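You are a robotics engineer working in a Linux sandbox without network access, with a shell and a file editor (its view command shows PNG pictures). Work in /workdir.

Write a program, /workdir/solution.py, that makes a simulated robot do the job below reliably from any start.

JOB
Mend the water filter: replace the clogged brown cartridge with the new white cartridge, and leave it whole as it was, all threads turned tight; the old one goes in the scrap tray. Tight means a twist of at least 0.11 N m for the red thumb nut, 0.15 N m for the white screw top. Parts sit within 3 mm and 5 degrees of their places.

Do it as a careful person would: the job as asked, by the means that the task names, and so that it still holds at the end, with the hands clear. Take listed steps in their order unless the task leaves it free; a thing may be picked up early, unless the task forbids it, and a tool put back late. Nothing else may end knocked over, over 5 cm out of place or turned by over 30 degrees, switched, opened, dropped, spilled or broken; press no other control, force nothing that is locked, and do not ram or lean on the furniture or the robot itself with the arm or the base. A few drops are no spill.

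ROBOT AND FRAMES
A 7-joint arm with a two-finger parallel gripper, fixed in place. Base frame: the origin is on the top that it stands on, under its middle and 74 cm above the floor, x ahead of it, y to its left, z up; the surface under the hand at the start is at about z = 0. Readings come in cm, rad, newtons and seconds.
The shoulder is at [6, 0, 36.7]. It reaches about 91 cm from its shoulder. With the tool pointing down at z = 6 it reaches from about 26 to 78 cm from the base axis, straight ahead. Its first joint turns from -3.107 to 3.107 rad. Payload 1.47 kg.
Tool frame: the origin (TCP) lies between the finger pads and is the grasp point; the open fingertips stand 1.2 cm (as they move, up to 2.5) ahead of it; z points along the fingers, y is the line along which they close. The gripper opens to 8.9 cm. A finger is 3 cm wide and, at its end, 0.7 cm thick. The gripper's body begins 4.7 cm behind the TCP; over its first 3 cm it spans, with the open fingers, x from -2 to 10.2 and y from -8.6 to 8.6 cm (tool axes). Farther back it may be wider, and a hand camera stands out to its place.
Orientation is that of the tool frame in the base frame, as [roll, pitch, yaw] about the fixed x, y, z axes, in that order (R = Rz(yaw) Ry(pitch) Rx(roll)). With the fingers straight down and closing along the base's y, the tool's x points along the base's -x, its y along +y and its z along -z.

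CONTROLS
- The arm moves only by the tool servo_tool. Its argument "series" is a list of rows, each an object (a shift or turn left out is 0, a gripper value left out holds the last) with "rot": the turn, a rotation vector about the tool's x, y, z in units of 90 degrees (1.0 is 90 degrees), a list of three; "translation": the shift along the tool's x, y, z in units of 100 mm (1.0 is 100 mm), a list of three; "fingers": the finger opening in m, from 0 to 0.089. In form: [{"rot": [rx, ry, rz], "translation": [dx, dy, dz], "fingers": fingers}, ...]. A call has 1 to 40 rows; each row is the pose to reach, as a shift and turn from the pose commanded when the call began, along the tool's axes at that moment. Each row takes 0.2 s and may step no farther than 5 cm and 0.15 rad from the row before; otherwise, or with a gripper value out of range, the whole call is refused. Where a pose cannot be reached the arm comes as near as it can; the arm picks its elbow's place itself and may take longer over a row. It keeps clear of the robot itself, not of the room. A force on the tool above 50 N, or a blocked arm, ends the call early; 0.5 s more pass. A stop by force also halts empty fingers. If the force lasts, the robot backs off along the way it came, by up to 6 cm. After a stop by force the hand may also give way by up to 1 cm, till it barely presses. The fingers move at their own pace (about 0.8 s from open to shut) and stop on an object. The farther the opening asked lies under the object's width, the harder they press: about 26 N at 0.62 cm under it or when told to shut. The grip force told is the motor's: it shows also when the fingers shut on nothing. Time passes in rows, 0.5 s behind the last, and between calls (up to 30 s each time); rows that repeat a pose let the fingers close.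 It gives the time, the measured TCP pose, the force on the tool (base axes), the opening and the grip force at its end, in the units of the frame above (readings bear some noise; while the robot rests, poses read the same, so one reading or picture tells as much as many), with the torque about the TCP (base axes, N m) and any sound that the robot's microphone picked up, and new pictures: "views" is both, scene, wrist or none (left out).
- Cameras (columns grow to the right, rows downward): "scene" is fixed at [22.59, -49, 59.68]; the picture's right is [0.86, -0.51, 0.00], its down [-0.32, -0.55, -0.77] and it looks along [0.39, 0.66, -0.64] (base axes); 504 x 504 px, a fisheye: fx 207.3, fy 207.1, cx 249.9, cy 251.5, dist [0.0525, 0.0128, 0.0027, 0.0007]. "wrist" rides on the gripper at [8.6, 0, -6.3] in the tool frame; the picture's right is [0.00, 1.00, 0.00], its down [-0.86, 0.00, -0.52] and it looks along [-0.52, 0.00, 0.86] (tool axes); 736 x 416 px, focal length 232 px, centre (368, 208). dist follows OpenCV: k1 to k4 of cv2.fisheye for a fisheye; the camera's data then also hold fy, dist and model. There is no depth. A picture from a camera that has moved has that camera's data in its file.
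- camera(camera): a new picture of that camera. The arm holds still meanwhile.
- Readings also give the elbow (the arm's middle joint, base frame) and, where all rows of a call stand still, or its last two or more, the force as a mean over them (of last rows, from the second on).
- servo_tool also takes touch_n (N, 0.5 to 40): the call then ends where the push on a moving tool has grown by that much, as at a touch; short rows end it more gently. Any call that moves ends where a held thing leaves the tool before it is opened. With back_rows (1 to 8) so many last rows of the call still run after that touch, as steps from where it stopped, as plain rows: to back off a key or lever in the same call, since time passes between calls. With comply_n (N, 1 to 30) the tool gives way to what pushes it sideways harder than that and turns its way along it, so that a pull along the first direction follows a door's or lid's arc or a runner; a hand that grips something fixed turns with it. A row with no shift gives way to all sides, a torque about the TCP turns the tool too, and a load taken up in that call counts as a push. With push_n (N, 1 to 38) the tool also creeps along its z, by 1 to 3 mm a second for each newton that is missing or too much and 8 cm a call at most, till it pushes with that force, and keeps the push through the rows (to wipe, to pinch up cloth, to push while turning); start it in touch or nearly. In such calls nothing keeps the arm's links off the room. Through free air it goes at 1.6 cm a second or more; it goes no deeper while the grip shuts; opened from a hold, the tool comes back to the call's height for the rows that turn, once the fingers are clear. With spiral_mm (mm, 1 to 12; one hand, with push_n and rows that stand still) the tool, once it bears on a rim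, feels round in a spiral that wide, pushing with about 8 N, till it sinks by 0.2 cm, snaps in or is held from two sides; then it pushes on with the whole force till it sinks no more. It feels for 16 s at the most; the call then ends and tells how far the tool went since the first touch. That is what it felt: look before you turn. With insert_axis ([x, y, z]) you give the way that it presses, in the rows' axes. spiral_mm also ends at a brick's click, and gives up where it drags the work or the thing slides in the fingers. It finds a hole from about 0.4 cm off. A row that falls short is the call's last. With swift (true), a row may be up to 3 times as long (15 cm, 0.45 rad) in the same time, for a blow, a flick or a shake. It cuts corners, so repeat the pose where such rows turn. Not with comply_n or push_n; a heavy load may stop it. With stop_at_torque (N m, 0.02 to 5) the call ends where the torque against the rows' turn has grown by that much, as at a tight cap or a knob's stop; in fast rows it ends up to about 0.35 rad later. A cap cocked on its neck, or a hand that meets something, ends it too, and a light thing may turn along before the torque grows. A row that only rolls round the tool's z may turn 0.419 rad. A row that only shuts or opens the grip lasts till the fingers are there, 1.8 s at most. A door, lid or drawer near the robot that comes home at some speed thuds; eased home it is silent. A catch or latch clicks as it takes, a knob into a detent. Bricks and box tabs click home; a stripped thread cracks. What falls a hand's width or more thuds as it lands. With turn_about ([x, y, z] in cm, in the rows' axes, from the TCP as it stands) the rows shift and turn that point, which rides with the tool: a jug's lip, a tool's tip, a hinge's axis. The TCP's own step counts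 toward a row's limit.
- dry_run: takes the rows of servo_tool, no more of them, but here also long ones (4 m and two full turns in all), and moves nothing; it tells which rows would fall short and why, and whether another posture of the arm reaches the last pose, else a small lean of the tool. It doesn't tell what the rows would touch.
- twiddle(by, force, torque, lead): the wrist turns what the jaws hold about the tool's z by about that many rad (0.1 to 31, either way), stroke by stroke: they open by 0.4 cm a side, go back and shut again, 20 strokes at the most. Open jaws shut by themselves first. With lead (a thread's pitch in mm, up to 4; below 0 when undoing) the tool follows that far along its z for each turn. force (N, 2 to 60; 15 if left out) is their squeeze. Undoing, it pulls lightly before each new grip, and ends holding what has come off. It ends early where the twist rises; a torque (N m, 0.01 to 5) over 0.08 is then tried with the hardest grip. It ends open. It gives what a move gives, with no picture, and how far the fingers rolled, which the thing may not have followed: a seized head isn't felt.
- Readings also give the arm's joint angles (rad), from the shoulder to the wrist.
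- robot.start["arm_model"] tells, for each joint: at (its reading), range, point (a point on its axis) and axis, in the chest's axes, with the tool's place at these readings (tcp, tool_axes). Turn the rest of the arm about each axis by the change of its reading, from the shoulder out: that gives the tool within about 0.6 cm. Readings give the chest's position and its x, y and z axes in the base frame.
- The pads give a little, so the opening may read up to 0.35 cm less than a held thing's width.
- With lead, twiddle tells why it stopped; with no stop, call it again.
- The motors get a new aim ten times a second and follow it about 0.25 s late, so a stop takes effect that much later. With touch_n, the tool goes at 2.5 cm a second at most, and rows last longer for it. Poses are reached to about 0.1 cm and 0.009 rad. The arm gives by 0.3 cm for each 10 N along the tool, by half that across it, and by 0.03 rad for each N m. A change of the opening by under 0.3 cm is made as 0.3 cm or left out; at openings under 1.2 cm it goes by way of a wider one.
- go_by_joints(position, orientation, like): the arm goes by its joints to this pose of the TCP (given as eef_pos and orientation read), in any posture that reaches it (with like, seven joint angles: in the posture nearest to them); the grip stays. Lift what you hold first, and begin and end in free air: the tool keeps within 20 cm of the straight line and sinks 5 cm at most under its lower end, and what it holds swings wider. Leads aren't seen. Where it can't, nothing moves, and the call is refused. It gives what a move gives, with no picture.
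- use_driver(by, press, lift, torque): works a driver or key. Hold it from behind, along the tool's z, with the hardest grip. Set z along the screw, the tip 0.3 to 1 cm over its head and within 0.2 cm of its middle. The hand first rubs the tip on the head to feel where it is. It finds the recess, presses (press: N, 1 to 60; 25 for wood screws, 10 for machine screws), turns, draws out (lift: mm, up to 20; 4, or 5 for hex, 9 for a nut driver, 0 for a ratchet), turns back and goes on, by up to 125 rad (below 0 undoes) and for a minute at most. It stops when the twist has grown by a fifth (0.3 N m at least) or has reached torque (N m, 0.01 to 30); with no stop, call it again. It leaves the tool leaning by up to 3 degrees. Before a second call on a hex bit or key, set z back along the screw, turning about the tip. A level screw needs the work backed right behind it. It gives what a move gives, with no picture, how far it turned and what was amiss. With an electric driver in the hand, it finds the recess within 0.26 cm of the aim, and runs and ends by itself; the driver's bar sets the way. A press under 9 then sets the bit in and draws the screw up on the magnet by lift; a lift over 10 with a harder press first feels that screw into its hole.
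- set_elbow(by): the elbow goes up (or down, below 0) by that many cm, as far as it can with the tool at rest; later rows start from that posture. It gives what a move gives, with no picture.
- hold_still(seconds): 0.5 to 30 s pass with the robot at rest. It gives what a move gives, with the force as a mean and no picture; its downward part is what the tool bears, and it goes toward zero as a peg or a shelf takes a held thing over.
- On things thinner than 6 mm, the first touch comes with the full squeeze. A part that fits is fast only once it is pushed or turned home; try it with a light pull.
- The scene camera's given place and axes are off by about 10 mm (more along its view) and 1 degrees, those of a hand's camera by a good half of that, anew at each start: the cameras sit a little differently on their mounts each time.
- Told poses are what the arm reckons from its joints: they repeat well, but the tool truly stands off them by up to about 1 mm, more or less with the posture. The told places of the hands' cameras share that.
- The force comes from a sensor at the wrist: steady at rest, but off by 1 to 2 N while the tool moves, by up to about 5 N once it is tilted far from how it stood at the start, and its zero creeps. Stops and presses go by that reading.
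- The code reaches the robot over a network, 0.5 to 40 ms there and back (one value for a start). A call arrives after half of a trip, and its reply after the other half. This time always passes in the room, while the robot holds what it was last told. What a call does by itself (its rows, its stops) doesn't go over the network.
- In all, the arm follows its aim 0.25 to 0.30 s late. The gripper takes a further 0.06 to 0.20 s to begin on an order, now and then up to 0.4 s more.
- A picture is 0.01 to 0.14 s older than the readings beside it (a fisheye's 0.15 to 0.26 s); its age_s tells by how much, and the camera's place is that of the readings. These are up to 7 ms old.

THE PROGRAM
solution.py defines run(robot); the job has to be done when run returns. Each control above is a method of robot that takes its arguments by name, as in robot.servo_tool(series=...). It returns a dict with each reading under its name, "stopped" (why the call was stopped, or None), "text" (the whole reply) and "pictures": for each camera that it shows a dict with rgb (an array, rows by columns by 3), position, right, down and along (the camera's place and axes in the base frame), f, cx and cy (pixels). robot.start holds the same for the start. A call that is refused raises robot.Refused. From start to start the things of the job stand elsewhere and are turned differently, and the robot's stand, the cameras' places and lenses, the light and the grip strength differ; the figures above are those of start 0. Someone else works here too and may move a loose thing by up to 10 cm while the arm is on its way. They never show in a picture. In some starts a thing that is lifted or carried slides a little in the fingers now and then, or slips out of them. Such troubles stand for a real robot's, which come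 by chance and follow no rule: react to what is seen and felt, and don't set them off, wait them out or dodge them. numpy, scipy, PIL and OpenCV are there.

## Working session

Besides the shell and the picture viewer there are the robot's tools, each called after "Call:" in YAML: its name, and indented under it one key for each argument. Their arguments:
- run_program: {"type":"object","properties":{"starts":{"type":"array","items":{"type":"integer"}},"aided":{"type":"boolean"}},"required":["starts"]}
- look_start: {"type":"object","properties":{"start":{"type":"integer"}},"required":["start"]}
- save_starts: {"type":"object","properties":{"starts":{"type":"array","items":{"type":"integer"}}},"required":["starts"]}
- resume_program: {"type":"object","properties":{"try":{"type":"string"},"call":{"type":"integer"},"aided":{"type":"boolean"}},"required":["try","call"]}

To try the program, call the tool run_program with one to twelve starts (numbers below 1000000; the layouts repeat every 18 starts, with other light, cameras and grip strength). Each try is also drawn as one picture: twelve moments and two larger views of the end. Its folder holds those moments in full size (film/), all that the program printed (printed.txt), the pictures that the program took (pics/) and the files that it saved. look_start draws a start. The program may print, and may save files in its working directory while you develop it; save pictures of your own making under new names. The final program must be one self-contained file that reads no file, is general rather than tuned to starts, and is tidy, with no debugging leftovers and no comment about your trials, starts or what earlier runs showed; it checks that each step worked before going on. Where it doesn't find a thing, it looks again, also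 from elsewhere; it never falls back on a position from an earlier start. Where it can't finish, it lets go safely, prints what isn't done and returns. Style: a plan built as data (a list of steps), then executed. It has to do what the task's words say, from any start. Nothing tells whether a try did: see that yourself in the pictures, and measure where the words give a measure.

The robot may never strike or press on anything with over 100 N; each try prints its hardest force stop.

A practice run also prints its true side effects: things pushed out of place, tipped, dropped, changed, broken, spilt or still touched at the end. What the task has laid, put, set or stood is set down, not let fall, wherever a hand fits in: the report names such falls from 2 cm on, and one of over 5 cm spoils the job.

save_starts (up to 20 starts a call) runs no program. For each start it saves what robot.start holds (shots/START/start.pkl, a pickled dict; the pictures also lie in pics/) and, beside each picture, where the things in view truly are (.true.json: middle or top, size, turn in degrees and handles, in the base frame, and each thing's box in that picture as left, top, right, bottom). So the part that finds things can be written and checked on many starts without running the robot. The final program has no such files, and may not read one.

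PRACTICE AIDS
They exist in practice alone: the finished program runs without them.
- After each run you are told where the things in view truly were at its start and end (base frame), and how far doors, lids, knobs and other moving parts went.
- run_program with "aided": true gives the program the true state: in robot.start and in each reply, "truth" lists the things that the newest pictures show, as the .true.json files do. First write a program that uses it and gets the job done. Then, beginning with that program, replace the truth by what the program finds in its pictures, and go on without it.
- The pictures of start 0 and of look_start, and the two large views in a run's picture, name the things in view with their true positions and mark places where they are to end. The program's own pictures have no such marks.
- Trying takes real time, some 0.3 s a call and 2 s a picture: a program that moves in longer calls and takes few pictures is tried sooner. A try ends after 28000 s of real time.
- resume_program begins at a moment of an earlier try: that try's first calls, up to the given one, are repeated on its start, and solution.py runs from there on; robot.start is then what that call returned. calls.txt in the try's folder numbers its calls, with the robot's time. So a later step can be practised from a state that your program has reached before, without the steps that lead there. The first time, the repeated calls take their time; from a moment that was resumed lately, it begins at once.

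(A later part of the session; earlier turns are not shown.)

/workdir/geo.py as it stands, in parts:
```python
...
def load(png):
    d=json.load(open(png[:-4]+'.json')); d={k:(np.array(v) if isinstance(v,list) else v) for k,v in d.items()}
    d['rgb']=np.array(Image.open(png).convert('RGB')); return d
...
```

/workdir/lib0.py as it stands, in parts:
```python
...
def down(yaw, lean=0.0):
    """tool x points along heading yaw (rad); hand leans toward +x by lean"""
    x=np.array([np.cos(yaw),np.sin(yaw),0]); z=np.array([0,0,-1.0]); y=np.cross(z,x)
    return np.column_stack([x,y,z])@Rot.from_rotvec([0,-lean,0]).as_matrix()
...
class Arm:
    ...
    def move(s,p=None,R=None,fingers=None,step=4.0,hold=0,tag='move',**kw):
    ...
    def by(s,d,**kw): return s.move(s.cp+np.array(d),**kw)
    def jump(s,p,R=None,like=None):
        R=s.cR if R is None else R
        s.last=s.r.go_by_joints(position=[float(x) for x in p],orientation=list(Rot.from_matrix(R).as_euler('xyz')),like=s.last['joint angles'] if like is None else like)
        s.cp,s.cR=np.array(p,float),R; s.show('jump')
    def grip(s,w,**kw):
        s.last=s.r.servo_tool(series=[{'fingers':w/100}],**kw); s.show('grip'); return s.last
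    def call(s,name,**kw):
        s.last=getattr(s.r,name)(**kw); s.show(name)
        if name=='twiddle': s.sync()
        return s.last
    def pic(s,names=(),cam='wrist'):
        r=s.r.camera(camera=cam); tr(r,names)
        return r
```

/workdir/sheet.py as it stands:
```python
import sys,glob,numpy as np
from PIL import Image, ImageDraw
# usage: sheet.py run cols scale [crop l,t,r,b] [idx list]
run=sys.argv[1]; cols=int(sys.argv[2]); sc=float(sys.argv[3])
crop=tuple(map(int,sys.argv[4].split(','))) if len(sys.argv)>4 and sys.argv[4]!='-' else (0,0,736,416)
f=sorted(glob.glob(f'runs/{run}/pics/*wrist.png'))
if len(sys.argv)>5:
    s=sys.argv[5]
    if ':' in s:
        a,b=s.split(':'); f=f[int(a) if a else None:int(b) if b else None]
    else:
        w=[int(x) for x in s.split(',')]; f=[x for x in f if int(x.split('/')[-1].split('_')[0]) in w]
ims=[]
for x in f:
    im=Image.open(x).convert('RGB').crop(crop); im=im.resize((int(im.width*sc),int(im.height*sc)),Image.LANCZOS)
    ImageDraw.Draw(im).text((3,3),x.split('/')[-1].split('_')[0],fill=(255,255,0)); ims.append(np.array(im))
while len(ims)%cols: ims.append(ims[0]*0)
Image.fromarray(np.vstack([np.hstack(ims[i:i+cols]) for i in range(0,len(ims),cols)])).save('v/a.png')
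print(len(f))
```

```bash
cd /workdir; python3 -c "
import pickle,json,numpy as np
def th(i):
    t={}
    for c in ['scene','wrist']:
        for x in json.load(open(f'shots/{i}/pics/000_{c}.true.json'))['things']: t[x['name']]=x
    return t
for i in range(18):
    for j in (i,i+18):
        t=th(j); s=pickle.load(open(f'shots/{j}/start.pkl','rb'))
        g=lambda n:t.get(n,{}).get('centre',t.get(n,{}).get('top'))
        print(j,s['eef_pos'],g('water filter base'),g('new white cartridge'),t['new white cartridge']['tilt'],g('cartridge board'),g('filter scrap'),s['pictures']['wrist']['f'])
"
```

```text
0 [1.21, -40.97, 29.39] [25.7, -40.6, 8.3] [22.5, -14.0, 2.8] 0 [23.4, -14.8, 0.4] [25.1, -65.1, 0.4] 232.1
18 [38.36, -25.91, 39.21] [25.7, -40.6, 8.3] [22.5, -14.0, 2.8] 0 [23.4, -14.8, 0.4] [25.1, -65.1, 0.4] 232.1
1 [-6.97, 38.87, 36.5] [18.2, 31.3, 8.3] [25.6, 11.3, 2.8] 0 None [27.1, 52.3, 0.4] 232.1
19 [26.81, 40.79, 29.26] [18.2, 31.3, 8.3] [25.6, 11.3, 2.8] 0 [29.2, 12.8, 0.4] [27.1, 52.3, 0.4] 232.1
2 [11.46, -37.65, 31.84] [34.0, -40.7, 8.3] [24.0, -11.0, 2.6] 17 [21.9, -16.3, 0.4] [21.4, -65.1, 0.4] 232.1
20 [19.27, -37.24, 30.22] [34.0, -40.7, 8.3] [24.0, -11.0, 2.6] 17 [21.9, -16.3, 0.4] [21.4, -65.1, 0.4] 232.1
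3 [39.31, -30.4, 31.56] [30.9, -38.9, 8.3] [25.2, -11.4, 2.5] 12 [21.2, -17.1, 0.4] [23.6, -64.3, 0.4] 232.1
21 [48.81, -21.67, 30.01] [30.9, -38.9, 8.3] [25.2, -11.4, 2.5] 12 [21.2, -17.1, 0.4] [23.6, -64.3, 0.4] 232.1
4 [44.92, -11.19, 36.62] [30.2, -38.3, 8.3] [19.0, -20.2, 2.6] 18 [21.4, -15.0, 0.4] [23.5, -63.4, 0.4] 232.1
22 [44.29, -13.58, 35.7] [30.2, -38.3, 8.3] [19.0, -20.2, 2.6] 18 [21.4, -15.0, 0.4] [23.5, -63.4, 0.4] 232.1
5 [23.49, -36.2, 38.77] [30.9, -39.5, 8.3] [15.9, -12.2, 2.7] 18 [21.0, -16.5, 0.4] [21.1, -61.1, 0.4] 232.1
23 [30.33, -37.34, 35.39] [30.9, -39.5, 8.3] [15.9, -12.2, 2.7] 18 [21.0, -16.5, 0.4] [21.1, -61.1, 0.4] 232.1
6 [33.14, 38.6, 31.54] [32.5, 31.3, 8.3] [32.4, 6.4, 2.8] 0 [27.9, 9.2, 0.4] [27.9, 59.4, 0.4] 232.1
24 [14.79, 49.23, 34.35] [32.5, 31.3, 8.3] [32.4, 6.4, 2.8] 0 None [27.9, 59.4, 0.4] 232.1
7 [15.37, -50.85, 32.03] [27.5, -43.9, 8.3] [24.6, -21.4, 2.8] 0 [21.2, -25.2, 0.4] [25.1, -68.7, 0.4] 232.1
25 [16.03, -44.57, 37.12] [27.5, -43.9, 8.3] [24.6, -21.4, 2.8] 0 [21.2, -25.2, 0.4] [25.1, -68.7, 0.4] 232.1
8 [22.12, 45.04, 36.13] [28.8, 34.6, 8.3] [31.4, 10.0, 2.8] 0 None [27.4, 55.4, 0.4] 232.1
26 [19.28, 35.47, 29.5] [28.8, 34.6, 8.3] [31.4, 10.0, 2.8] 0 [29.3, 11.5, 0.4] [27.4, 55.4, 0.4] 232.1
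9 [1.28, 39.93, 35.44] [17.2, 34.9, 8.3] [25.7, 11.2, 2.8] 0 None [25.4, 64.3, 0.4] 232.1
27 [41.35, 20.77, 33.06] [17.2, 34.9, 8.3] [25.7, 11.2, 2.8] 0 [28.8, 14.0, 0.4] [25.4, 64.3, 0.4] 232.1
10 [3.08, -48.53, 34.16] [30.4, -45.7, 8.3] [22.8, -26.4, 2.8] 0 [20.7, -24.8, 0.4] [21.6, -67.8, 0.4] 232.1
28 [30.43, -27.63, 31.53] [30.4, -45.7, 8.3] [22.8, -26.4, 2.8] 0 [20.7, -24.8, 0.4] [21.6, -67.8, 0.4] 232.1
11 [0.82, 41.79, 34.72] [21.1, 40.7, 8.3] [30.1, 11.0, 2.8] 0 None [25.2, 62.5, 0.4] 232.1
29 [37.16, 12.33, 34.81] [21.1, 40.7, 8.3] [30.1, 11.0, 2.8] 0 [29.4, 14.8, 0.4] [25.2, 62.5, 0.4] 232.1
12 [13.52, 45.71, 35.6] [15.7, 36.5, 8.3] [28.5, 11.0, 2.8] 0 None [30.5, 59.5, 0.4] 232.1
30 [15.95, 45.74, 32.19] [15.6, 36.6, 8.3] [28.5, 11.0, 2.8] 0 None [30.5, 59.5, 0.4] 232.1
13 [-9.14, -49.08, 39.4] [30.0, -47.7, 8.3] [30.7, -71.0, 2.8] 0 None [29.9, -19.2, 0.4] 232.1
31 [16.8, -32.88, 38.71] [30.0, -47.7, 8.3] [30.7, -71.0, 2.8] 0 None [29.9, -19.2, 0.4] 232.1
14 [27.74, 25.32, 31.9] [26.5, 34.4, 8.3] [32.8, 18.4, 2.8] 0 [28.5, 15.7, 0.4] [25.6, 58.0, 0.4] 232.1
32 [-3.38, 51.44, 38.22] [26.5, 34.4, 8.3] [32.8, 18.4, 2.8] 0 None [25.6, 58.0, 0.4] 232.1
15 [44.83, -11.57, 35.76] [30.5, -44.4, 8.3] [23.1, -25.1, 2.8] 0 [20.2, -24.5, 0.4] [22.0, -66.6, 0.4] 232.1
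33 [3.94, -41.66, 36.71] [30.5, -44.4, 8.3] [23.1, -25.1, 2.8] 0 [20.2, -24.5, 0.4] [22.0, -66.6, 0.4] 232.1
16 [45.38, -9.28, 29.59] [35.0, -38.4, 8.3] [20.5, -18.2, 2.8] 0 [20.0, -15.6, 0.4] [20.0, -59.6, 0.4] 232.1
34 [-1.67, -47.59, 36.74] [35.0, -38.4, 8.3] [20.5, -18.2, 2.8] 0 None [20.0, -59.6, 0.4] 232.1
17 [16.89, -45.57, 32.86] [35.7, -35.1, 8.3] [33.2, -55.4, 2.8] 0 [35.2, -60.0, 0.4] [33.4, -15.0, 0.4] 232.1
35 [44.12, -13.34, 37.22] [35.7, -35.0, 8.3] [33.2, -55.4, 2.8] 0 None [33.4, -14.9, 0.4] 232.1
```

```bash
cd /workdir; cat > e5.py <<'EOF'
def run(robot):
    a=Arm(robot)
    c=np.array([25.7,-40.6])
    def at(P,z): return [P[0],P[1],z]
    R=down(np.pi,np.radians(35)); a.cR=R; a.cp=np.array(at(c,21))
    def chk():
        assert 'out of reach' not in a.last['text']
    for name,z0,d,P in (('carbon',7.3,5.0,[13,-52]),('spacer',6.2,4.4,[14,-29]),('clogged',2.4,5.0,None)):
        if name!='carbon':
            a.move(at(c,24),R); chk()
            a.move(at(c,z0+2.9),R,touch_n=4,step=1); a.pic([name,'base']); chk()
            a.grip(d-0.3); a.pic([name])
            a.move(at(c,21),step=0.7,touch_n=5); a.pic([name]);a.call('hold_still',seconds=0.5)
        if P is None: break
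        R2=down(np.pi/2+0.4 if name=='carbon' else np.pi+0.3,np.radians(35))
        if name=='carbon': P=[13,-52]
        a.move(at(P,21),R2); chk()
        a.move(at(P,3.8),R2,touch_n=6,step=1); a.pic([name]); chk()
        a.move(at(P,2.0),R2,touch_n=2,step=0.2)
        a.grip(8); a.pic([name])
        a.move(at(P,24),R2); a.pic([name]); chk()
    P=[25.3,-65.1]
    R2=down(np.pi/2+0.4,np.radians(20))
    a.move(at(P,24),R2)
EOF
cat lib0.py e5.py > solution.py; grep -n "475\.\|474\." runs/005_start0/calls.txt
```

```text
128:128 474.8 s servo_tool
129:129 474.8 s camera
130:130 475.9 s hold_still
```

Call:
resume_program:
  try: "005_start0"
  call: 130
  aided: true

```text
start 0: the program ran to its end; ended at 546 s after 33 calls; force stops 0; side effects: filter clogged is still touched; picture: runs/007_start0/film.png
truly, at the start (base frame, cm): water filter base middle [25.7, -40.6, 8.3], turned -84.0 degrees; new white cartridge middle [22.5, -14.0, 2.8], turned -95.0 degrees; blue spacer middle [25.7, -40.6, 6.7], turned -84.0 degrees; carbon block middle [25.7, -40.6, 8.8], turned -84.0 degrees; pressure plate middle [25.7, -40.6, 10.8], turned -84.0 degrees; filter cover middle [25.7, -40.6, 8.9], turned -84.0 degrees; red thumb nut middle [25.7, -40.6, 12.3], turned -84.0 degrees; white screw top middle [25.7, -40.6, 16.4], turned -84.0 degrees; clogged brown cartridge middle [25.7, -40.6, 4.2], turned -84.0 degrees; filter scrap top [25.1, -65.1, 0.4], turned -119.0 degrees; scrap tray middle [25.1, -65.1, 1.5], turned -119.0 degrees; cartridge board middle [23.4, -14.8, 0.4], turned -90.0 degrees
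truly, at the end (base frame, cm): water filter base middle [25.7, -40.6, 8.3], turned -84.0 degrees; new white cartridge middle [22.5, -14.0, 2.8], turned -95.0 degrees; blue spacer middle [14.0, -28.9, 0.6], turned -63.0 degrees; clogged brown cartridge middle [25.1, -64.7, 21.8], turned -150.0 degrees; filter scrap top [25.1, -65.1, 0.4], turned -119.0 degrees; scrap tray middle [25.1, -65.1, 1.5], turned -119.0 degrees; napkin middle [28.5, -88.8, 1.7], its own corners [[27.8, -85.6, 0.1], [36.5, -88.4, 0.1], [29.0, -81.3, 2.7], [16.6, -83.5, 0.2]], 25% lying open; water filter leaflet middle [49.3, -31.3, 13.3], turned -101.0 degrees
-0.001] F [0.7, -0.4, 0.1] T [0.02, 0.09, 0.05] w 8.05 0.0 q [-1.34, 0.487, -0.22, 2.534, 1.199, 0.749, 0.145] mean force: [0.72, -0.47, 0.22] joints allow a turn about the tool's z of: [2.967, -3.316]
   TRUE blue spacer [14.0, -28.9, 0.6] -63.0 0 [0.0, 1.1]
move t 522.6 p [13.97, -28.92, 24.04] err [-0.03  0.08  0.04] [-0.002  0.001  0.001] F [0.8, -0.4, -0.1] T [0.03, 0.09, 0.05] w 8.05 0.2 q [-1.306, -0.291, -0.368, 2.646, 0.527, 1.075, 0.867] joints allow a turn about the tool's z of: [2.269, -5.236]
   TRUE blue spacer [14.0, -28.9, 0.6] -63.0 0 [0.0, 1.1]
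move t 525.0 p [25.68, -40.55, 24.01] err [-0.02  0.05  0.01] [ 0.003 -0.     0.004] F [0.4, -0.6, 0.3] T [0.05, 0.07, 0.05] w 8.05 0.0 q [-1.112, 0.017, -0.225, 2.379, 0.883, 0.813, 1.152] joints allow a turn about the tool's z of: [1.745, -4.189]
move t 533.0 p [25.57, -40.5, 6.35] err [-0.13  0.1   1.05] [ 0.005 -0.     0.005] F [0.0, 0.0, -0.3] T [-0.02, 0.01, 0.02] w 8.05 0.1 q [-1.192, 0.511, -0.101, 2.285, 1.37, 0.648, 0.607] joints allow a turn about the tool's z of: [2.443, -3.665] stopped in row 19: the force on the tool changed by as much as was asked; the commanded pose now lies on the row's line, as far along as the tool got
   TRUE water filter base [25.7, -40.6, 8.3] -84.0 0 [0.0, 16.6]
   TRUE clogged brown cartridge [25.7, -40.5, 4.2] -82.0 0 [2.2, 6.2]
grip t 534.6 p [25.62, -40.54, 6.36] err [-0.08  0.06  0.01] [ 0.003 -0.004 -0.004] F [0.5, 0.0, 0.2] T [-0.04, 0.08, -0.01] w 4.95 17.3 q [-1.194, 0.511, -0.098, 2.286, 1.384, 0.646, 0.6] mean force: [-0.31, 0.16, 0.15] joints allow a turn about the tool's z of: [2.443, -3.665]
   TRUE clogged brown cartridge [25.8, -40.5, 4.2] -83.0 0 [2.2, 6.2]
move t 541.9 p [25.7, -40.64, 21.0] err [ 0.   -0.04  0.  ] [ 0.001 -0.005 -0.005] F [0.4, -0.2, -0.4] T [0.0, 0.05, 0.02] w 4.95 17.2 q [-1.124, 0.089, -0.204, 2.388, 0.976, 0.768, 1.058] joints allow a turn about the tool's z of: [1.92, -4.014]
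   TRUE clogged brown cartridge [25.8, -40.6, 18.8] -83.0 0 [16.8, 20.8]
hold_still t 543.0 p [25.69, -40.64, 21.01] err [-0.01 -0.04  0.01] [ 0.001 -0.005 -0.005] F [0.5, -0.1, -0.2] T [-0.02, 0.08, 0.01] w 4.95 16.8 q [-1.126, 0.089, -0.204, 2.388, 0.976, 0.768, 1.058] mean force: [0.33, -0.18, -0.21]
move t 545.5 p [25.29, -65.1, 23.95] err [-0.01  0.   -0.05] [-0.003  0.002 -0.   ] F [0.6, 0.1, 0.0] T [-0.04, 0.09, -0.03] w 4.95 17.2 q [-0.873, 0.634, -0.511, 1.616, 0.532, 0.66, 2.69] joints allow a turn about the tool's z of: [0.524, -6.283]
```

```bash
cd /workdir; cat > lg.sh <<'EOF'
sed -e 's/joints allow a turn[^]]*]//; s/mean force/mf/; s/the force on the tool changed.*//' runs/$1/printed.txt | cut -c1-${2:-260}
EOF
chmod +x lg.sh; ./lg.sh 006_start0 | sed 's/T \[[^]]*\]//'; python3 sheet.py 006_start0 3 0.8
```

```text
sed: can't read runs/006_start0/printed.txt: No such file or directory
Traceback (most recent call last):
  File "/workdir/sheet.py", line 18, in <module>
    Image.fromarray(np.vstack([np.hstack(ims[i:i+cols]) for i in range(0,len(ims),cols)])).save('v/a.png')
                    ~~~~~~~~~^^^^^^^^^^^^^^^^^^^^^^^^^^^^^^^^^^^^^^^^^^^^^^^^^^^^^^^^^^^^
ValueError: need at least one array to concatenate
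```

View /workdir/v/a.png

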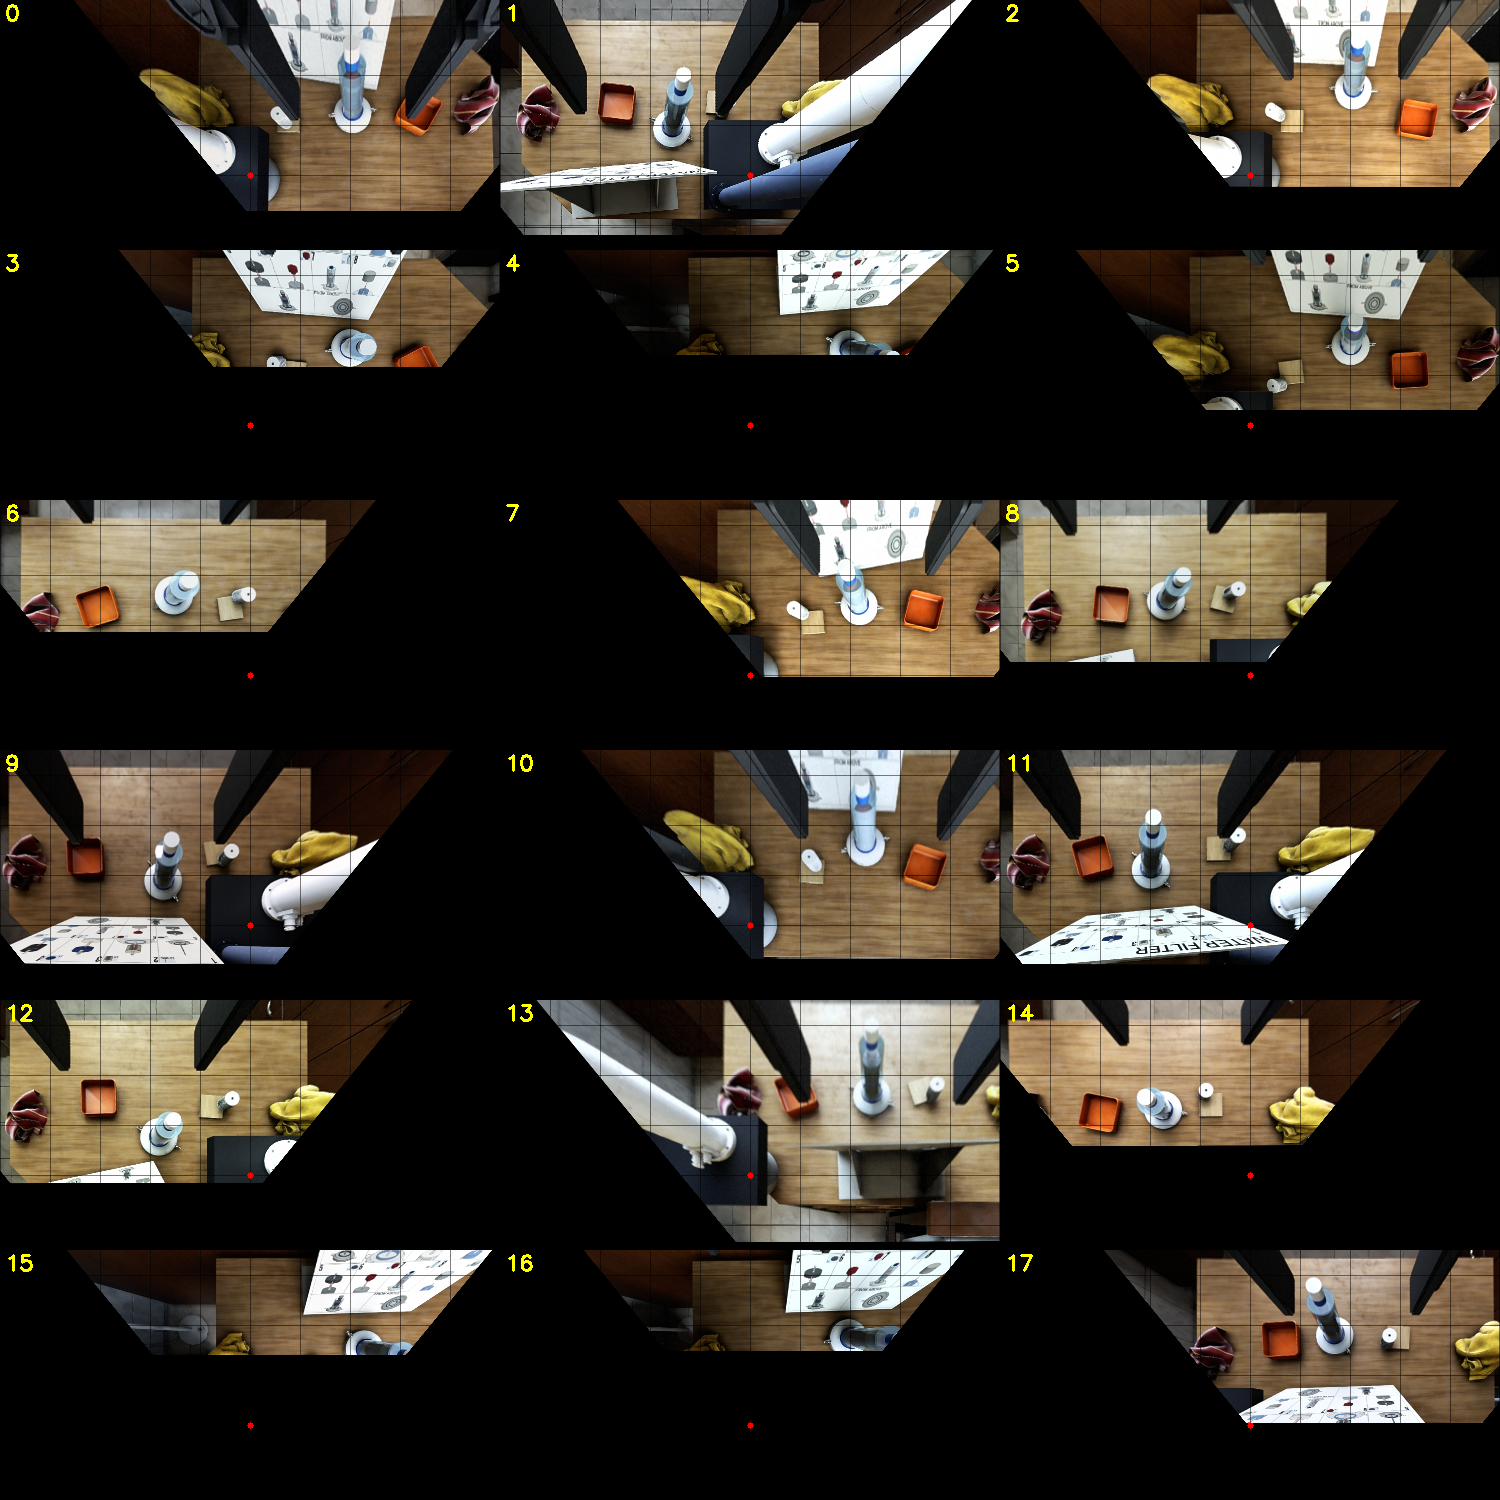

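```bash
cd /workdir; ./lg.sh 007_start0 | sed 's/T \[[^]]*\]//' | head -36; python3 sheet.py 007_start0 3 0.7 - -12:
```

```text
move t 478.2 p [13.05, -52.01, 21.02] err [ 0.05 -0.01  0.02] [-0.004 -0.003  0.   ] F [0.4, 0.1, 0.2]  w 5.0 17.4 q [-1.157, 0.192, -0.188, 2.328, 1.466, 0.129, 1.559] 
move t 485.7 p [13.02, -51.99, 3.82] err [0.02 0.01 0.02] [-0.002 -0.002  0.002] F [0.1, 0.2, 0.3]  w 5.0 17.4 q [-1.103, 0.698, -0.302, 2.1, 2.353, 0.361, 0.731] 
   TRUE carbon block [13.0, -52.0, 2.4] -94.0 0 [0.9, 4.0]
move t 487.7 p [13.04, -51.97, 2.89] err [0.04 0.03 0.89] [-0.001 -0.002  0.002] F [0.3, 0.4, 0.6]  w 5.0 18.0 q [-1.1, 0.726, -0.307, 2.089, 2.374, 0.377, 0.719]  stopped in row 7: 
grip t 489.1 p [13.04, -51.97, 2.89] err [0.04 0.03 0.  ] [-0.001 -0.002  0.002] F [0.1, 0.3, 0.4]  w 8.0 0.0 q [-1.1, 0.726, -0.307, 2.089, 2.374, 0.377, 0.717] mf: [0.15, 0.35, 0.6] 
   TRUE carbon block [13.0, -52.0, 1.5] -94.0 0 [0.0, 3.0]
move t 491.1 p [13.02, -52.01, 24.0] err [ 0.02 -0.01  0.  ] [-0.     0.     0.003] F [0.4, 0.4, 0.6]  w 8.0 0.0 q [-1.133, 0.105, -0.229, 2.377, 1.157, 0.14, 1.843] 
   TRUE carbon block [13.0, -52.0, 1.5] -94.0 0 [0.0, 3.0]
move t 493.5 p [25.73, -40.5, 24.03] err [0.03 0.1  0.03] [ 0.001  0.004 -0.001] F [0.7, -0.2, -0.2]  w 8.0 0.0 q [-1.112, 0.012, -0.222, 2.384, 0.883, 0.805, 1.159] 
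move t 500.1 p [25.73, -40.55, 9.11] err [0.03 0.05 0.01] [ 0.005  0.002 -0.003] F [0.5, 0.1, 0.2]  w 8.0 0.1 q [-1.197, 0.424, -0.093, 2.321, 1.3, 0.644, 0.695] 
   TRUE water filter base [25.7, -40.6, 8.3] -84.0 0 [0.0, 16.6]
   TRUE blue spacer [25.7, -40.7, 6.8] -81.0 0 [6.2, 7.3]
grip t 501.7 p [25.74, -40.56, 9.11] err [0.04 0.04 0.01] [ 0.003  0.002 -0.005] F [0.3, 0.0, 0.1]  w 4.33 16.5 q [-1.197, 0.424, -0.093, 2.321, 1.302, 0.644, 0.695] mf: [0.48, -0.02, 0.12] 
   TRUE blue spacer [25.7, -40.5, 6.7] -81.0 0 [6.2, 7.3]
move t 507.0 p [25.69, -40.55, 21.05] err [-0.01  0.05  0.05] [0.001 0.002 0.002] F [0.8, 0.0, 0.1]  w 4.33 17.3 q [-1.148, 0.086, -0.18, 2.388, 0.962, 0.766, 1.065] 
   TRUE blue spacer [25.6, -40.5, 18.7] -80.0 0 [18.1, 19.3]
hold_still t 508.1 p [25.69, -40.55, 21.03] err [-0.01  0.05  0.03] [0.001 0.002 0.003] F [0.7, -0.1, -0.2]  w 4.33 16.8 q [-1.148, 0.087, -0.18, 2.388, 0.962, 0.766, 1.065] mf: [0.68, -0.12, -0.16]
move t 509.8 p [14.05, -28.91, 21.01] err [0.05 0.09 0.01] [-0.001 -0.001  0.001] F [0.9, -0.1, -0.2]  w 4.33 16.7 q [-1.306, -0.206, -0.358, 2.669, 0.595, 1.002, 0.782] 
move t 517.4 p [14.04, -28.97, 3.77] err [ 0.04  0.03 -0.03] [-0.001  0.002 -0.001] F [0.7, -0.3, -0.2]  w 4.33 16.6 q [-1.335, 0.452, -0.23, 2.55, 1.171, 0.754, 0.173] 
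   TRUE blue spacer [14.0, -28.9, 1.4] -63.0 0 [0.9, 2.0]
move t 519.3 p [14.02, -28.97, 2.86] err [0.02 0.03 0.86] [-0.001  0.002 -0.001] F [0.9, -0.6, 0.4]  w 4.33 16.8 q [-1.34, 0.487, -0.22, 2.534, 1.199, 0.749, 0.145]  stopped in row 7: 
grip t 520.7 p [14.02, -28.97, 2.85] err [ 0.02  0.03 -0.01] [-0.001  0.002 -0.001] F [0.7, -0.4, 0.1]  w 8.05 0.0 q [-1.34, 0.487, -0.22, 2.534, 1.199, 0.749, 0.145] mf: [0.72, -0.47, 0.22] 
   TRUE blue spacer [14.0, -28.9, 0.6] -63.0 0 [0.0, 1.1]
move t 522.6 p [13.97, -28.92, 24.04] err [-0.03  0.08  0.04] [-0.002  0.001  0.001] F [0.8, -0.4, -0.1]  w 8.05 0.2 q [-1.306, -0.291, -0.368, 2.646, 0.527, 1.075, 0.867] 
   TRUE blue spacer [14.0, -28.9, 0.6] -63.0 0 [0.0, 1.1]
move t 525.0 p [25.68, -40.55, 24.01] err [-0.02  0.05  0.01] [ 0.003 -0.     0.004] F [0.4, -0.6, 0.3]  w 8.05 0.0 q [-1.112, 0.017, -0.225, 2.379, 0.883, 0.813, 1.152] 
move t 533.0 p [25.57, -40.5, 6.35] err [-0.13  0.1   1.05] [ 0.005 -0.     0.005] F [0.0, 0.0, -0.3]  w 8.05 0.1 q [-1.192, 0.511, -0.101, 2.285, 1.37, 0.648, 0.607]  stopped in row 19: 
   TRUE water filter base [25.7, -40.6, 8.3] -84.0 0 [0.0, 16.6]
   TRUE clogged brown cartridge [25.7, -40.5, 4.2] -82.0 0 [2.2, 6.2]
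grip t 534.6 p [25.62, -40.54, 6.36] err [-0.08  0.06  0.01] [ 0.003 -0.004 -0.004] F [0.5, 0.0, 0.2]  w 4.95 17.3 q [-1.194, 0.511, -0.098, 2.286, 1.384, 0.646, 0.6] mf: [-0.31, 0.16, 0.15] 
   TRUE clogged brown cartridge [25.8, -40.5, 4.2] -83.0 0 [2.2, 6.2]
move t 541.9 p [25.7, -40.64, 21.0] err [ 0.   -0.04  0.  ] [ 0.001 -0.005 -0.005] F [0.4, -0.2, -0.4]  w 4.95 17.2 q [-1.124, 0.089, -0.204, 2.388, 0.976, 0.768, 1.058] 
   TRUE clogged brown cartridge [25.8, -40.6, 18.8] -83.0 0 [16.8, 20.8]
hold_still t 543.0 p [25.69, -40.64, 21.01] err [-0.01 -0.04  0.01] [ 0.001 -0.005 -0.005] F [0.5, -0.1, -0.2]  w 4.95 16.8 q [-1.126, 0.089, -0.204, 2.388, 0.976, 0.768, 1.058] mf: [0.33, -0.18, -0.21]
move t 545.5 p [25.29, -65.1, 23.95] err [-0.01  0.   -0.05] [-0.003  0.002 -0.   ] F [0.6, 0.1, 0.0]  w 4.95 17.2 q [-0.873, 0.634, -0.511, 1.616, 0.532, 0.66, 2.69] 
12
```

View /workdir/v/a.png

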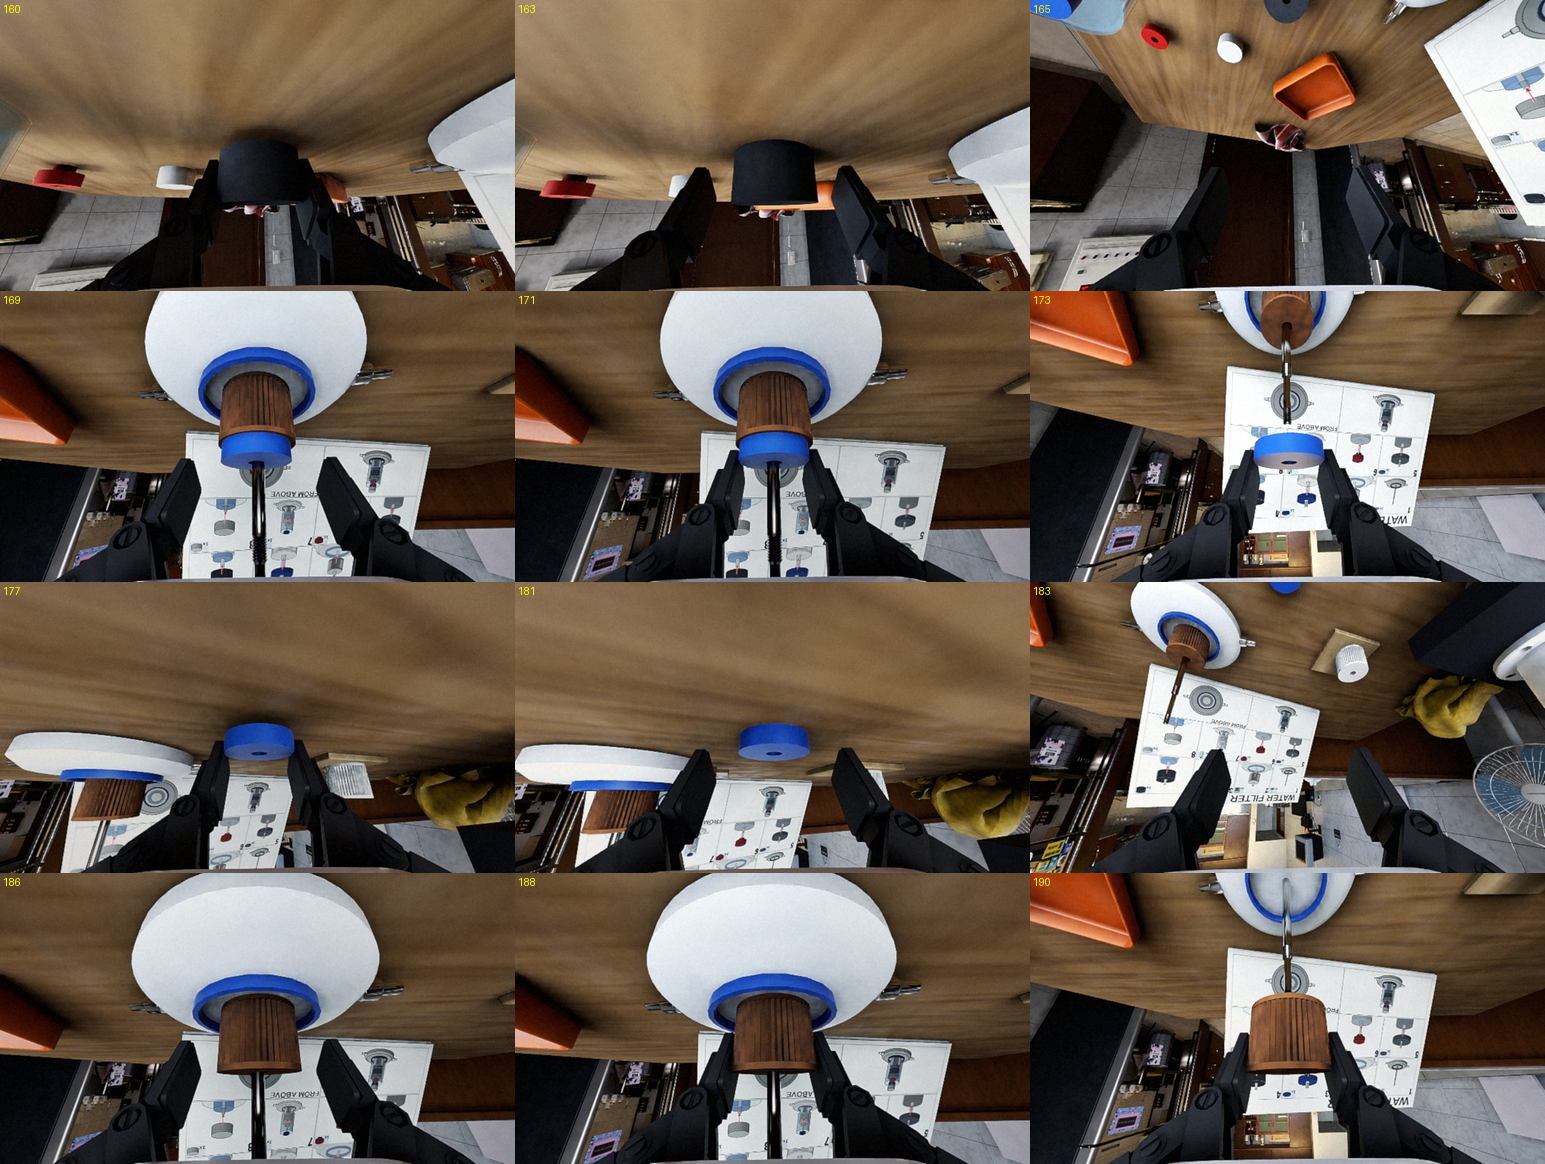

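```bash
cd /workdir; cat > e6.py <<'EOF'
def run(robot):
    a=Arm(robot)
    c=np.array([25.7,-40.6])
    def at(P,z): return [P[0],P[1],z]
    def chk():
        assert 'out of reach' not in a.last['text']
    P=[25.1,-65.1]
    R=down(np.pi,np.radians(35))
    a.move(at(P,24),R); chk(); a.jump(at(P,24),R)
    a.move(at(P,6),R,touch_n=4,step=1); a.pic(['clogged'])
    a.move(at(P,3),R,touch_n=2,step=0.2); a.pic(['clogged'])
    a.grip(7); a.pic(['clogged'])
    a.move(at(P,24),R); a.move(at(c,24),R); a.grip(8)
    for lean,dx in ((0,0),(25,0),(30,0),(35,0),(35,-0.5),(40,0),(45,0)):
        R=down(np.pi,np.radians(lean))
        a.move([c[0]+dx,c[1],18],R); a.jump([c[0]+dx,c[1],18],R)
        a.move([c[0]+dx,c[1],5.6],R,touch_n=1.5,step=0.35,tag=f'PROBE {lean} {dx}')
        if lean==35 and dx==0: a.pic(cam='scene')
        a.move([c[0]+dx,c[1],18],R)
    a.move(at(c,24)); P=[8,-40]
    a.grip(5)
    for lean in (38,45,55):
        R=down(np.pi/2+0.3,np.radians(lean))
        P=[4,-46]
        a.move(at(P,24),R); chk()
        a.move(at(P,9),R,touch_n=3,step=1); chk()
        a.move(at(P,2),R,touch_n=1.5,step=0.2,tag=f'TABLE {lean}')
        a.pic(cam='scene')
        a.move(at(P,24),R)
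EOF
cat lib0.py e6.py > solution.py; tail -1 runs/007_start0/calls.txt
```

```text
163 545.5 s servo_tool
```

Call:
resume_program:
  try: "007_start0"
  call: 163
  aided: true

```text
start 0: the program ran to its end; ended at 690 s after 57 calls; force stops 0; side effects: none; picture: runs/008_start0/film.png
truly, at the start (base frame, cm): water filter base middle [25.7, -40.6, 8.3], turned -84.0 degrees; new white cartridge middle [22.5, -14.0, 2.8], turned -95.0 degrees; blue spacer middle [25.7, -40.6, 6.7], turned -84.0 degrees; carbon block middle [25.7, -40.6, 8.8], turned -84.0 degrees; pressure plate middle [25.7, -40.6, 10.8], turned -84.0 degrees; filter cover middle [25.7, -40.6, 8.9], turned -84.0 degrees; red thumb nut middle [25.7, -40.6, 12.3], turned -84.0 degrees; white screw top middle [25.7, -40.6, 16.4], turned -84.0 degrees; clogged brown cartridge middle [25.7, -40.6, 4.2], turned -84.0 degrees; filter scrap top [25.1, -65.1, 0.4], turned -119.0 degrees; scrap tray middle [25.1, -65.1, 1.5], turned -119.0 degrees; cartridge board middle [23.4, -14.8, 0.4], turned -90.0 degrees
truly, at the end (base frame, cm): water filter base middle [25.7, -40.6, 8.3], turned -84.0 degrees; new white cartridge middle [22.5, -14.0, 2.8], turned -95.0 degrees; blue spacer middle [14.0, -28.9, 0.6], turned -63.0 degrees; carbon block middle [13.0, -52.0, 1.5], turned -94.0 degrees; pressure plate middle [-2.0, -37.9, 0.6], turned -84.0 degrees; filter cover middle [-2.1, -52.4, 6.7], turned -80.0 degrees; red thumb nut middle [-1.9, -64.0, 1.0], turned -166.0 degrees; white screw top middle [8.0, -62.1, 0.9], turned -166.0 degrees; clogged brown cartridge middle [25.2, -65.1, 2.4], turned -82.0 degrees; filter scrap top [25.1, -65.1, 0.4], turned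 -119.0 degrees; scrap tray middle [25.1, -65.1, 1.5], turned -119.0 degrees; cartridge board middle [23.4, -14.8, 0.4], turned -90.0 degrees
08, -45.98, 24.02] err [0.08 0.02 0.02] [ 0.002  0.002 -0.003] F [0.0, 0.8, 1.0] T [-0.02, 0.03, -0.01] w 4.95 0.0 q [-1.199, -0.087, -0.33, 2.566, 1.456, 0.133, 1.466] joints allow a turn about the tool's z of: [1.571, -4.538]
move t 659.7 p [4.03, -45.99, 24.02] err [0.03 0.01 0.02] [ 0.002  0.002 -0.003] F [0.2, 0.8, 1.1] T [0.01, 0.06, -0.05] w 4.95 0.0 q [-1.211, -0.084, -0.361, 2.538, 1.953, 0.201, 0.946] joints allow a turn about the tool's z of: [2.094, -4.014]
move t 666.2 p [4.0, -46.04, 8.98] err [ 0.   -0.04 -0.02] [ 0.002  0.002 -0.003] F [0.8, 1.2, 0.8] T [-0.07, 0.1, -0.1] w 4.95 0.0 q [-1.279, 0.414, -0.375, 2.461, 2.48, 0.595, 0.426] joints allow a turn about the tool's z of: [3.84, -4.887]
TABLE 45 t 673.5 p [3.99, -45.97, 2.69] err [-0.01  0.03  0.69] [ 0.002  0.001 -0.003] F [0.4, 1.1, 1.4] T [-0.02, 0.08, -0.08] w 4.95 0.2 q [-1.29, 0.639, -0.365, 2.396, 2.58, 0.749, 0.363] joints allow a turn about the tool's z of: [4.014, -4.887] stopped in row 33: the force on the tool changed by as much as was asked; the commanded pose now lies on the row's line, as far along as the tool got
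move t 675.4 p [4.0, -46.03, 24.02] err [ 0.   -0.03  0.02] [ 0.002  0.002 -0.004] F [0.2, 0.9, 0.8] T [-0.04, 0.05, -0.05] w 4.95 0.1 q [-1.201, -0.084, -0.372, 2.536, 1.95, 0.199, 0.949] joints allow a turn about the tool's z of: [2.094, -4.014]
move t 676.5 p [3.97, -45.97, 23.98] err [-0.03  0.03 -0.02] [ 0.004  0.    -0.   ] F [0.4, 0.9, 0.9] T [0.01, 0.06, -0.08] w 4.95 0.0 q [-1.264, -0.099, -0.405, 2.592, 2.281, 0.398, 0.552] joints allow a turn about the tool's z of: [2.443, -3.665]
move t 683.1 p [4.0, -45.98, 8.98] err [ 0.    0.02 -0.02] [ 0.004  0.    -0.   ] F [0.6, 0.8, 1.0] T [0.02, 0.08, -0.09] w 4.95 0.0 q [-1.34, 0.443, -0.379, 2.545, 2.566, 0.871, 0.286] joints allow a turn about the tool's z of: [2.967, -4.538]
TABLE 55 t 687.9 p [4.01, -45.98, 5.13] err [0.01 0.02 3.13] [ 0.005  0.001 -0.   ] F [0.5, 0.9, 1.7] T [0.07, 0.08, -0.07] w 4.95 0.1 q [-1.354, 0.593, -0.36, 2.499, 2.615, 0.97, 0.26] joints allow a turn about the tool's z of: [4.363, -4.363] stopped in row 21: the force on the tool changed by as much as was asked; the commanded pose now lies on the row's line, as far along as the tool got
move t 689.5 p [3.96, -45.95, 24.01] err [-0.04  0.05  0.01] [ 0.002  0.001 -0.   ] F [0.7, 0.7, 0.8] T [0.01, 0.08, -0.1] w 4.95 0.1 q [-1.255, -0.099, -0.415, 2.594, 2.283, 0.4, 0.546] joints allow a turn about the tool's z of: [2.443, -3.665]
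```

```bash
cd /workdir; ./lg.sh 008_start0 200 | grep -E "PROBE|TABLE|TRUE|stopped"; ls runs/008_start0/pics | grep png | tail
```

```text
   TRUE clogged brown cartridge [25.2, -65.0, 3.8] -82.0 0 [1.8, 5.9]
move t 559.0 p [25.09, -65.12, 4.61] err [-0.01 -0.02  1.61] [0.    0.002 0.001] F [0.3, 0.0, 0.7] T [-0.02, 0.05, 0.01] w 4.95 16.5 q [-1.419, 1.119, -0.037, 1.216, 0.848, 0.915, 1.134]  stopped in r
   TRUE clogged brown cartridge [25.2, -65.1, 2.4] -82.0 0 [0.4, 4.4]
   TRUE clogged brown cartridge [25.2, -65.1, 2.4] -82.0 0 [0.4, 4.4]
PROBE 0 0 t 574.3 p [25.66, -40.57, 12.01] err [-0.04  0.03  6.41] [ 0.002 -0.002 -0.002] F [0.5, 0.1, 0.4] T [-0.02, 0.06, 0.0] w 7.95 0.0 q [-1.018, 0.319, -0.099, 2.32, 0.068, 0.506, 1.972]  stoppe
PROBE 25 0 t 584.4 p [25.7, -40.64, 7.74] err [ 0.   -0.04  2.14] [-0.001  0.002  0.   ] F [0.2, 0.3, 0.9] T [-0.06, 0.06, 0.0] w 7.95 0.0 q [-1.229, 0.44, 0.03, 2.321, 1.093, 0.445, 0.922]  stopped i
PROBE 30 0 t 594.3 p [25.68, -40.61, 7.31] err [-0.02 -0.01  1.71] [-0.    -0.002 -0.001] F [0.0, 0.3, 1.1] T [-0.04, 0.05, 0.02] w 7.95 0.0 q [-1.222, 0.464, -0.021, 2.307, 1.25, 0.532, 0.747]  stopp
PROBE 35 0 t 604.7 p [25.64, -40.62, 6.81] err [-0.06 -0.02  1.21] [-0.001  0.002  0.003] F [-2.1, 2.0, 3.5] T [-0.22, -0.19, 0.0] w 7.95 0.0 q [-1.22, 0.497, -0.07, 2.29, 1.354, 0.632, 0.618]  stoppe
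PROBE 35 -0.5 t 615.4 p [25.23, -40.6, 5.62] err [0.03 0.   0.02] [0.001 0.002 0.003] F [0.5, 0.2, 0.4] T [-0.04, 0.1, -0.01] w 7.95 0.1 q [-1.201, 0.532, -0.099, 2.278, 1.386, 0.644, 0.579] 
PROBE 40 0 t 626.3 p [25.72, -40.57, 5.61] err [0.02 0.03 0.01] [0.003 0.001 0.002] F [0.5, -0.2, 0.1] T [0.01, 0.06, 0.03] w 7.95 0.1 q [-1.197, 0.56, -0.141, 2.264, 1.456, 0.752, 0.499] 
PROBE 45 0 t 637.0 p [25.71, -40.55, 5.57] err [ 0.01  0.05 -0.03] [-0.     0.003  0.001] F [0.5, 0.2, 0.1] T [-0.05, 0.06, -0.02] w 7.95 0.0 q [-1.208, 0.59, -0.18, 2.255, 1.506, 0.86, 0.424] 
TABLE 38 t 656.9 p [3.97, -46.01, 2.74] err [-0.03 -0.01  0.74] [ 0.002  0.001 -0.002] F [0.4, 0.9, 1.5] T [-0.01, 0.08, -0.05] w 4.95 0.1 q [-1.229, 0.634, -0.384, 2.339, 2.478, 0.576, 0.506]  stoppe
TABLE 45 t 673.5 p [3.99, -45.97, 2.69] err [-0.01  0.03  0.69] [ 0.002  0.001 -0.003] F [0.4, 1.1, 1.4] T [-0.02, 0.08, -0.08] w 4.95 0.2 q [-1.29, 0.639, -0.365, 2.396, 2.58, 0.749, 0.363]  stopped 
TABLE 55 t 687.9 p [4.01, -45.98, 5.13] err [0.01 0.02 3.13] [ 0.005  0.001 -0.   ] F [0.5, 0.9, 1.7] T [0.07, 0.08, -0.07] w 4.95 0.1 q [-1.354, 0.593, -0.36, 2.499, 2.615, 0.97, 0.26]  stopped in ro
198_wrist.png
200_wrist.png
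202_wrist.png
223_scene.png
243_scene.png
248_scene.png
253_scene.png
```

```bash
cd /workdir; cat > e7.py <<'EOF'
def run(robot):
    a=Arm(robot)
    c=np.array([25.7,-40.6])
    def at(P,z,h=0,s=0): return [P[0]+s*np.cos(h),P[1]+s*np.sin(h),z]
    def chk():
        assert 'out of reach' not in a.last['text']
    L=np.radians(38)
    a.move(at([15,-40],26),down(np.pi,0.3)); a.move(at(c,26),down(-np.pi/2,0))
    n=[22.5,-14]
    R=down(-0.8)
    a.move(at(n,26),R,fingers=0.08); chk(); a.jump(at(n,26),R); a.pic(['new'])
    a.move(at(n,14),R); chk(); a.pic()
    a.move(at(n,4.6),R,touch_n=4,step=1); chk(); a.pic()
    a.grip(4.7); a.move(at(n,12),R); a.pic(['new'])
    P=[20,-27]
    a.move(at(P,12),R); a.move(at(P,4.6),R); a.move(at(P,3),R,touch_n=2,step=0.2); a.grip(8); a.pic(['new'])
    a.move(at(P,26),R); a.pic(['new'])
    t={t['name']:t for t in a.pic()['truth']}
    def thread(name,P,h,zg,d,h0,seat,probe=False):
        R=down(h,L); Rr=down(np.pi,L)
        a.move(at(P,26),down(h,L)); chk(); a.jump(at(P,26,h,.25),R)
        a.move(at(P,zg,h,.25),R,touch_n=4,step=1); chk(); a.grip(d-0.3)
        a.move(at(P,24,h,.25),R); a.move(at(c,22,np.pi,.25),Rr); chk(); a.jump(at(c,17.1+zg,np.pi,.25),Rr); a.pic([name])
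        if probe:
            for dx in (0.35,0.28,0.21,0.14):
                a.move(np.array(at(c,17.1+zg,np.pi,.25))+[0,dx,0],Rr,hold=1)
                a.by([0,0,-1.5],touch_n=2,step=0.15,tag=f'PROBE {dx}'); a.pic([name,'base'])
                a.move([a.cp[0],a.cp[1],17.1+zg])
            a.move(at(c,17.1+zg,np.pi,.25),Rr,hold=1)
        a.by([0,0,-1.5],touch_n=2,step=0.15,tag='ENTER')
        a.move(at(c,seat+zg+0.5,np.pi,.25),Rr,touch_n=3,step=0.5,tag='SLIDE'); a.pic([name,'base'])
        a.move(at(c,seat+zg-0.5,np.pi,.25),Rr,touch_n=3,step=0.15,tag='SEAT'); a.grip(8); a.pic([name,'base'])
        a.move(at(c,26,np.pi,.25),Rr)
    thread('new',t['new white cartridge']['centre'],-np.pi/2+0.9,4.6,5,4,2.2,True)
EOF
cat lib0.py e7.py > solution.py; tail -1 runs/008_start0/calls.txt
```

```text
220 689.5 s servo_tool
```

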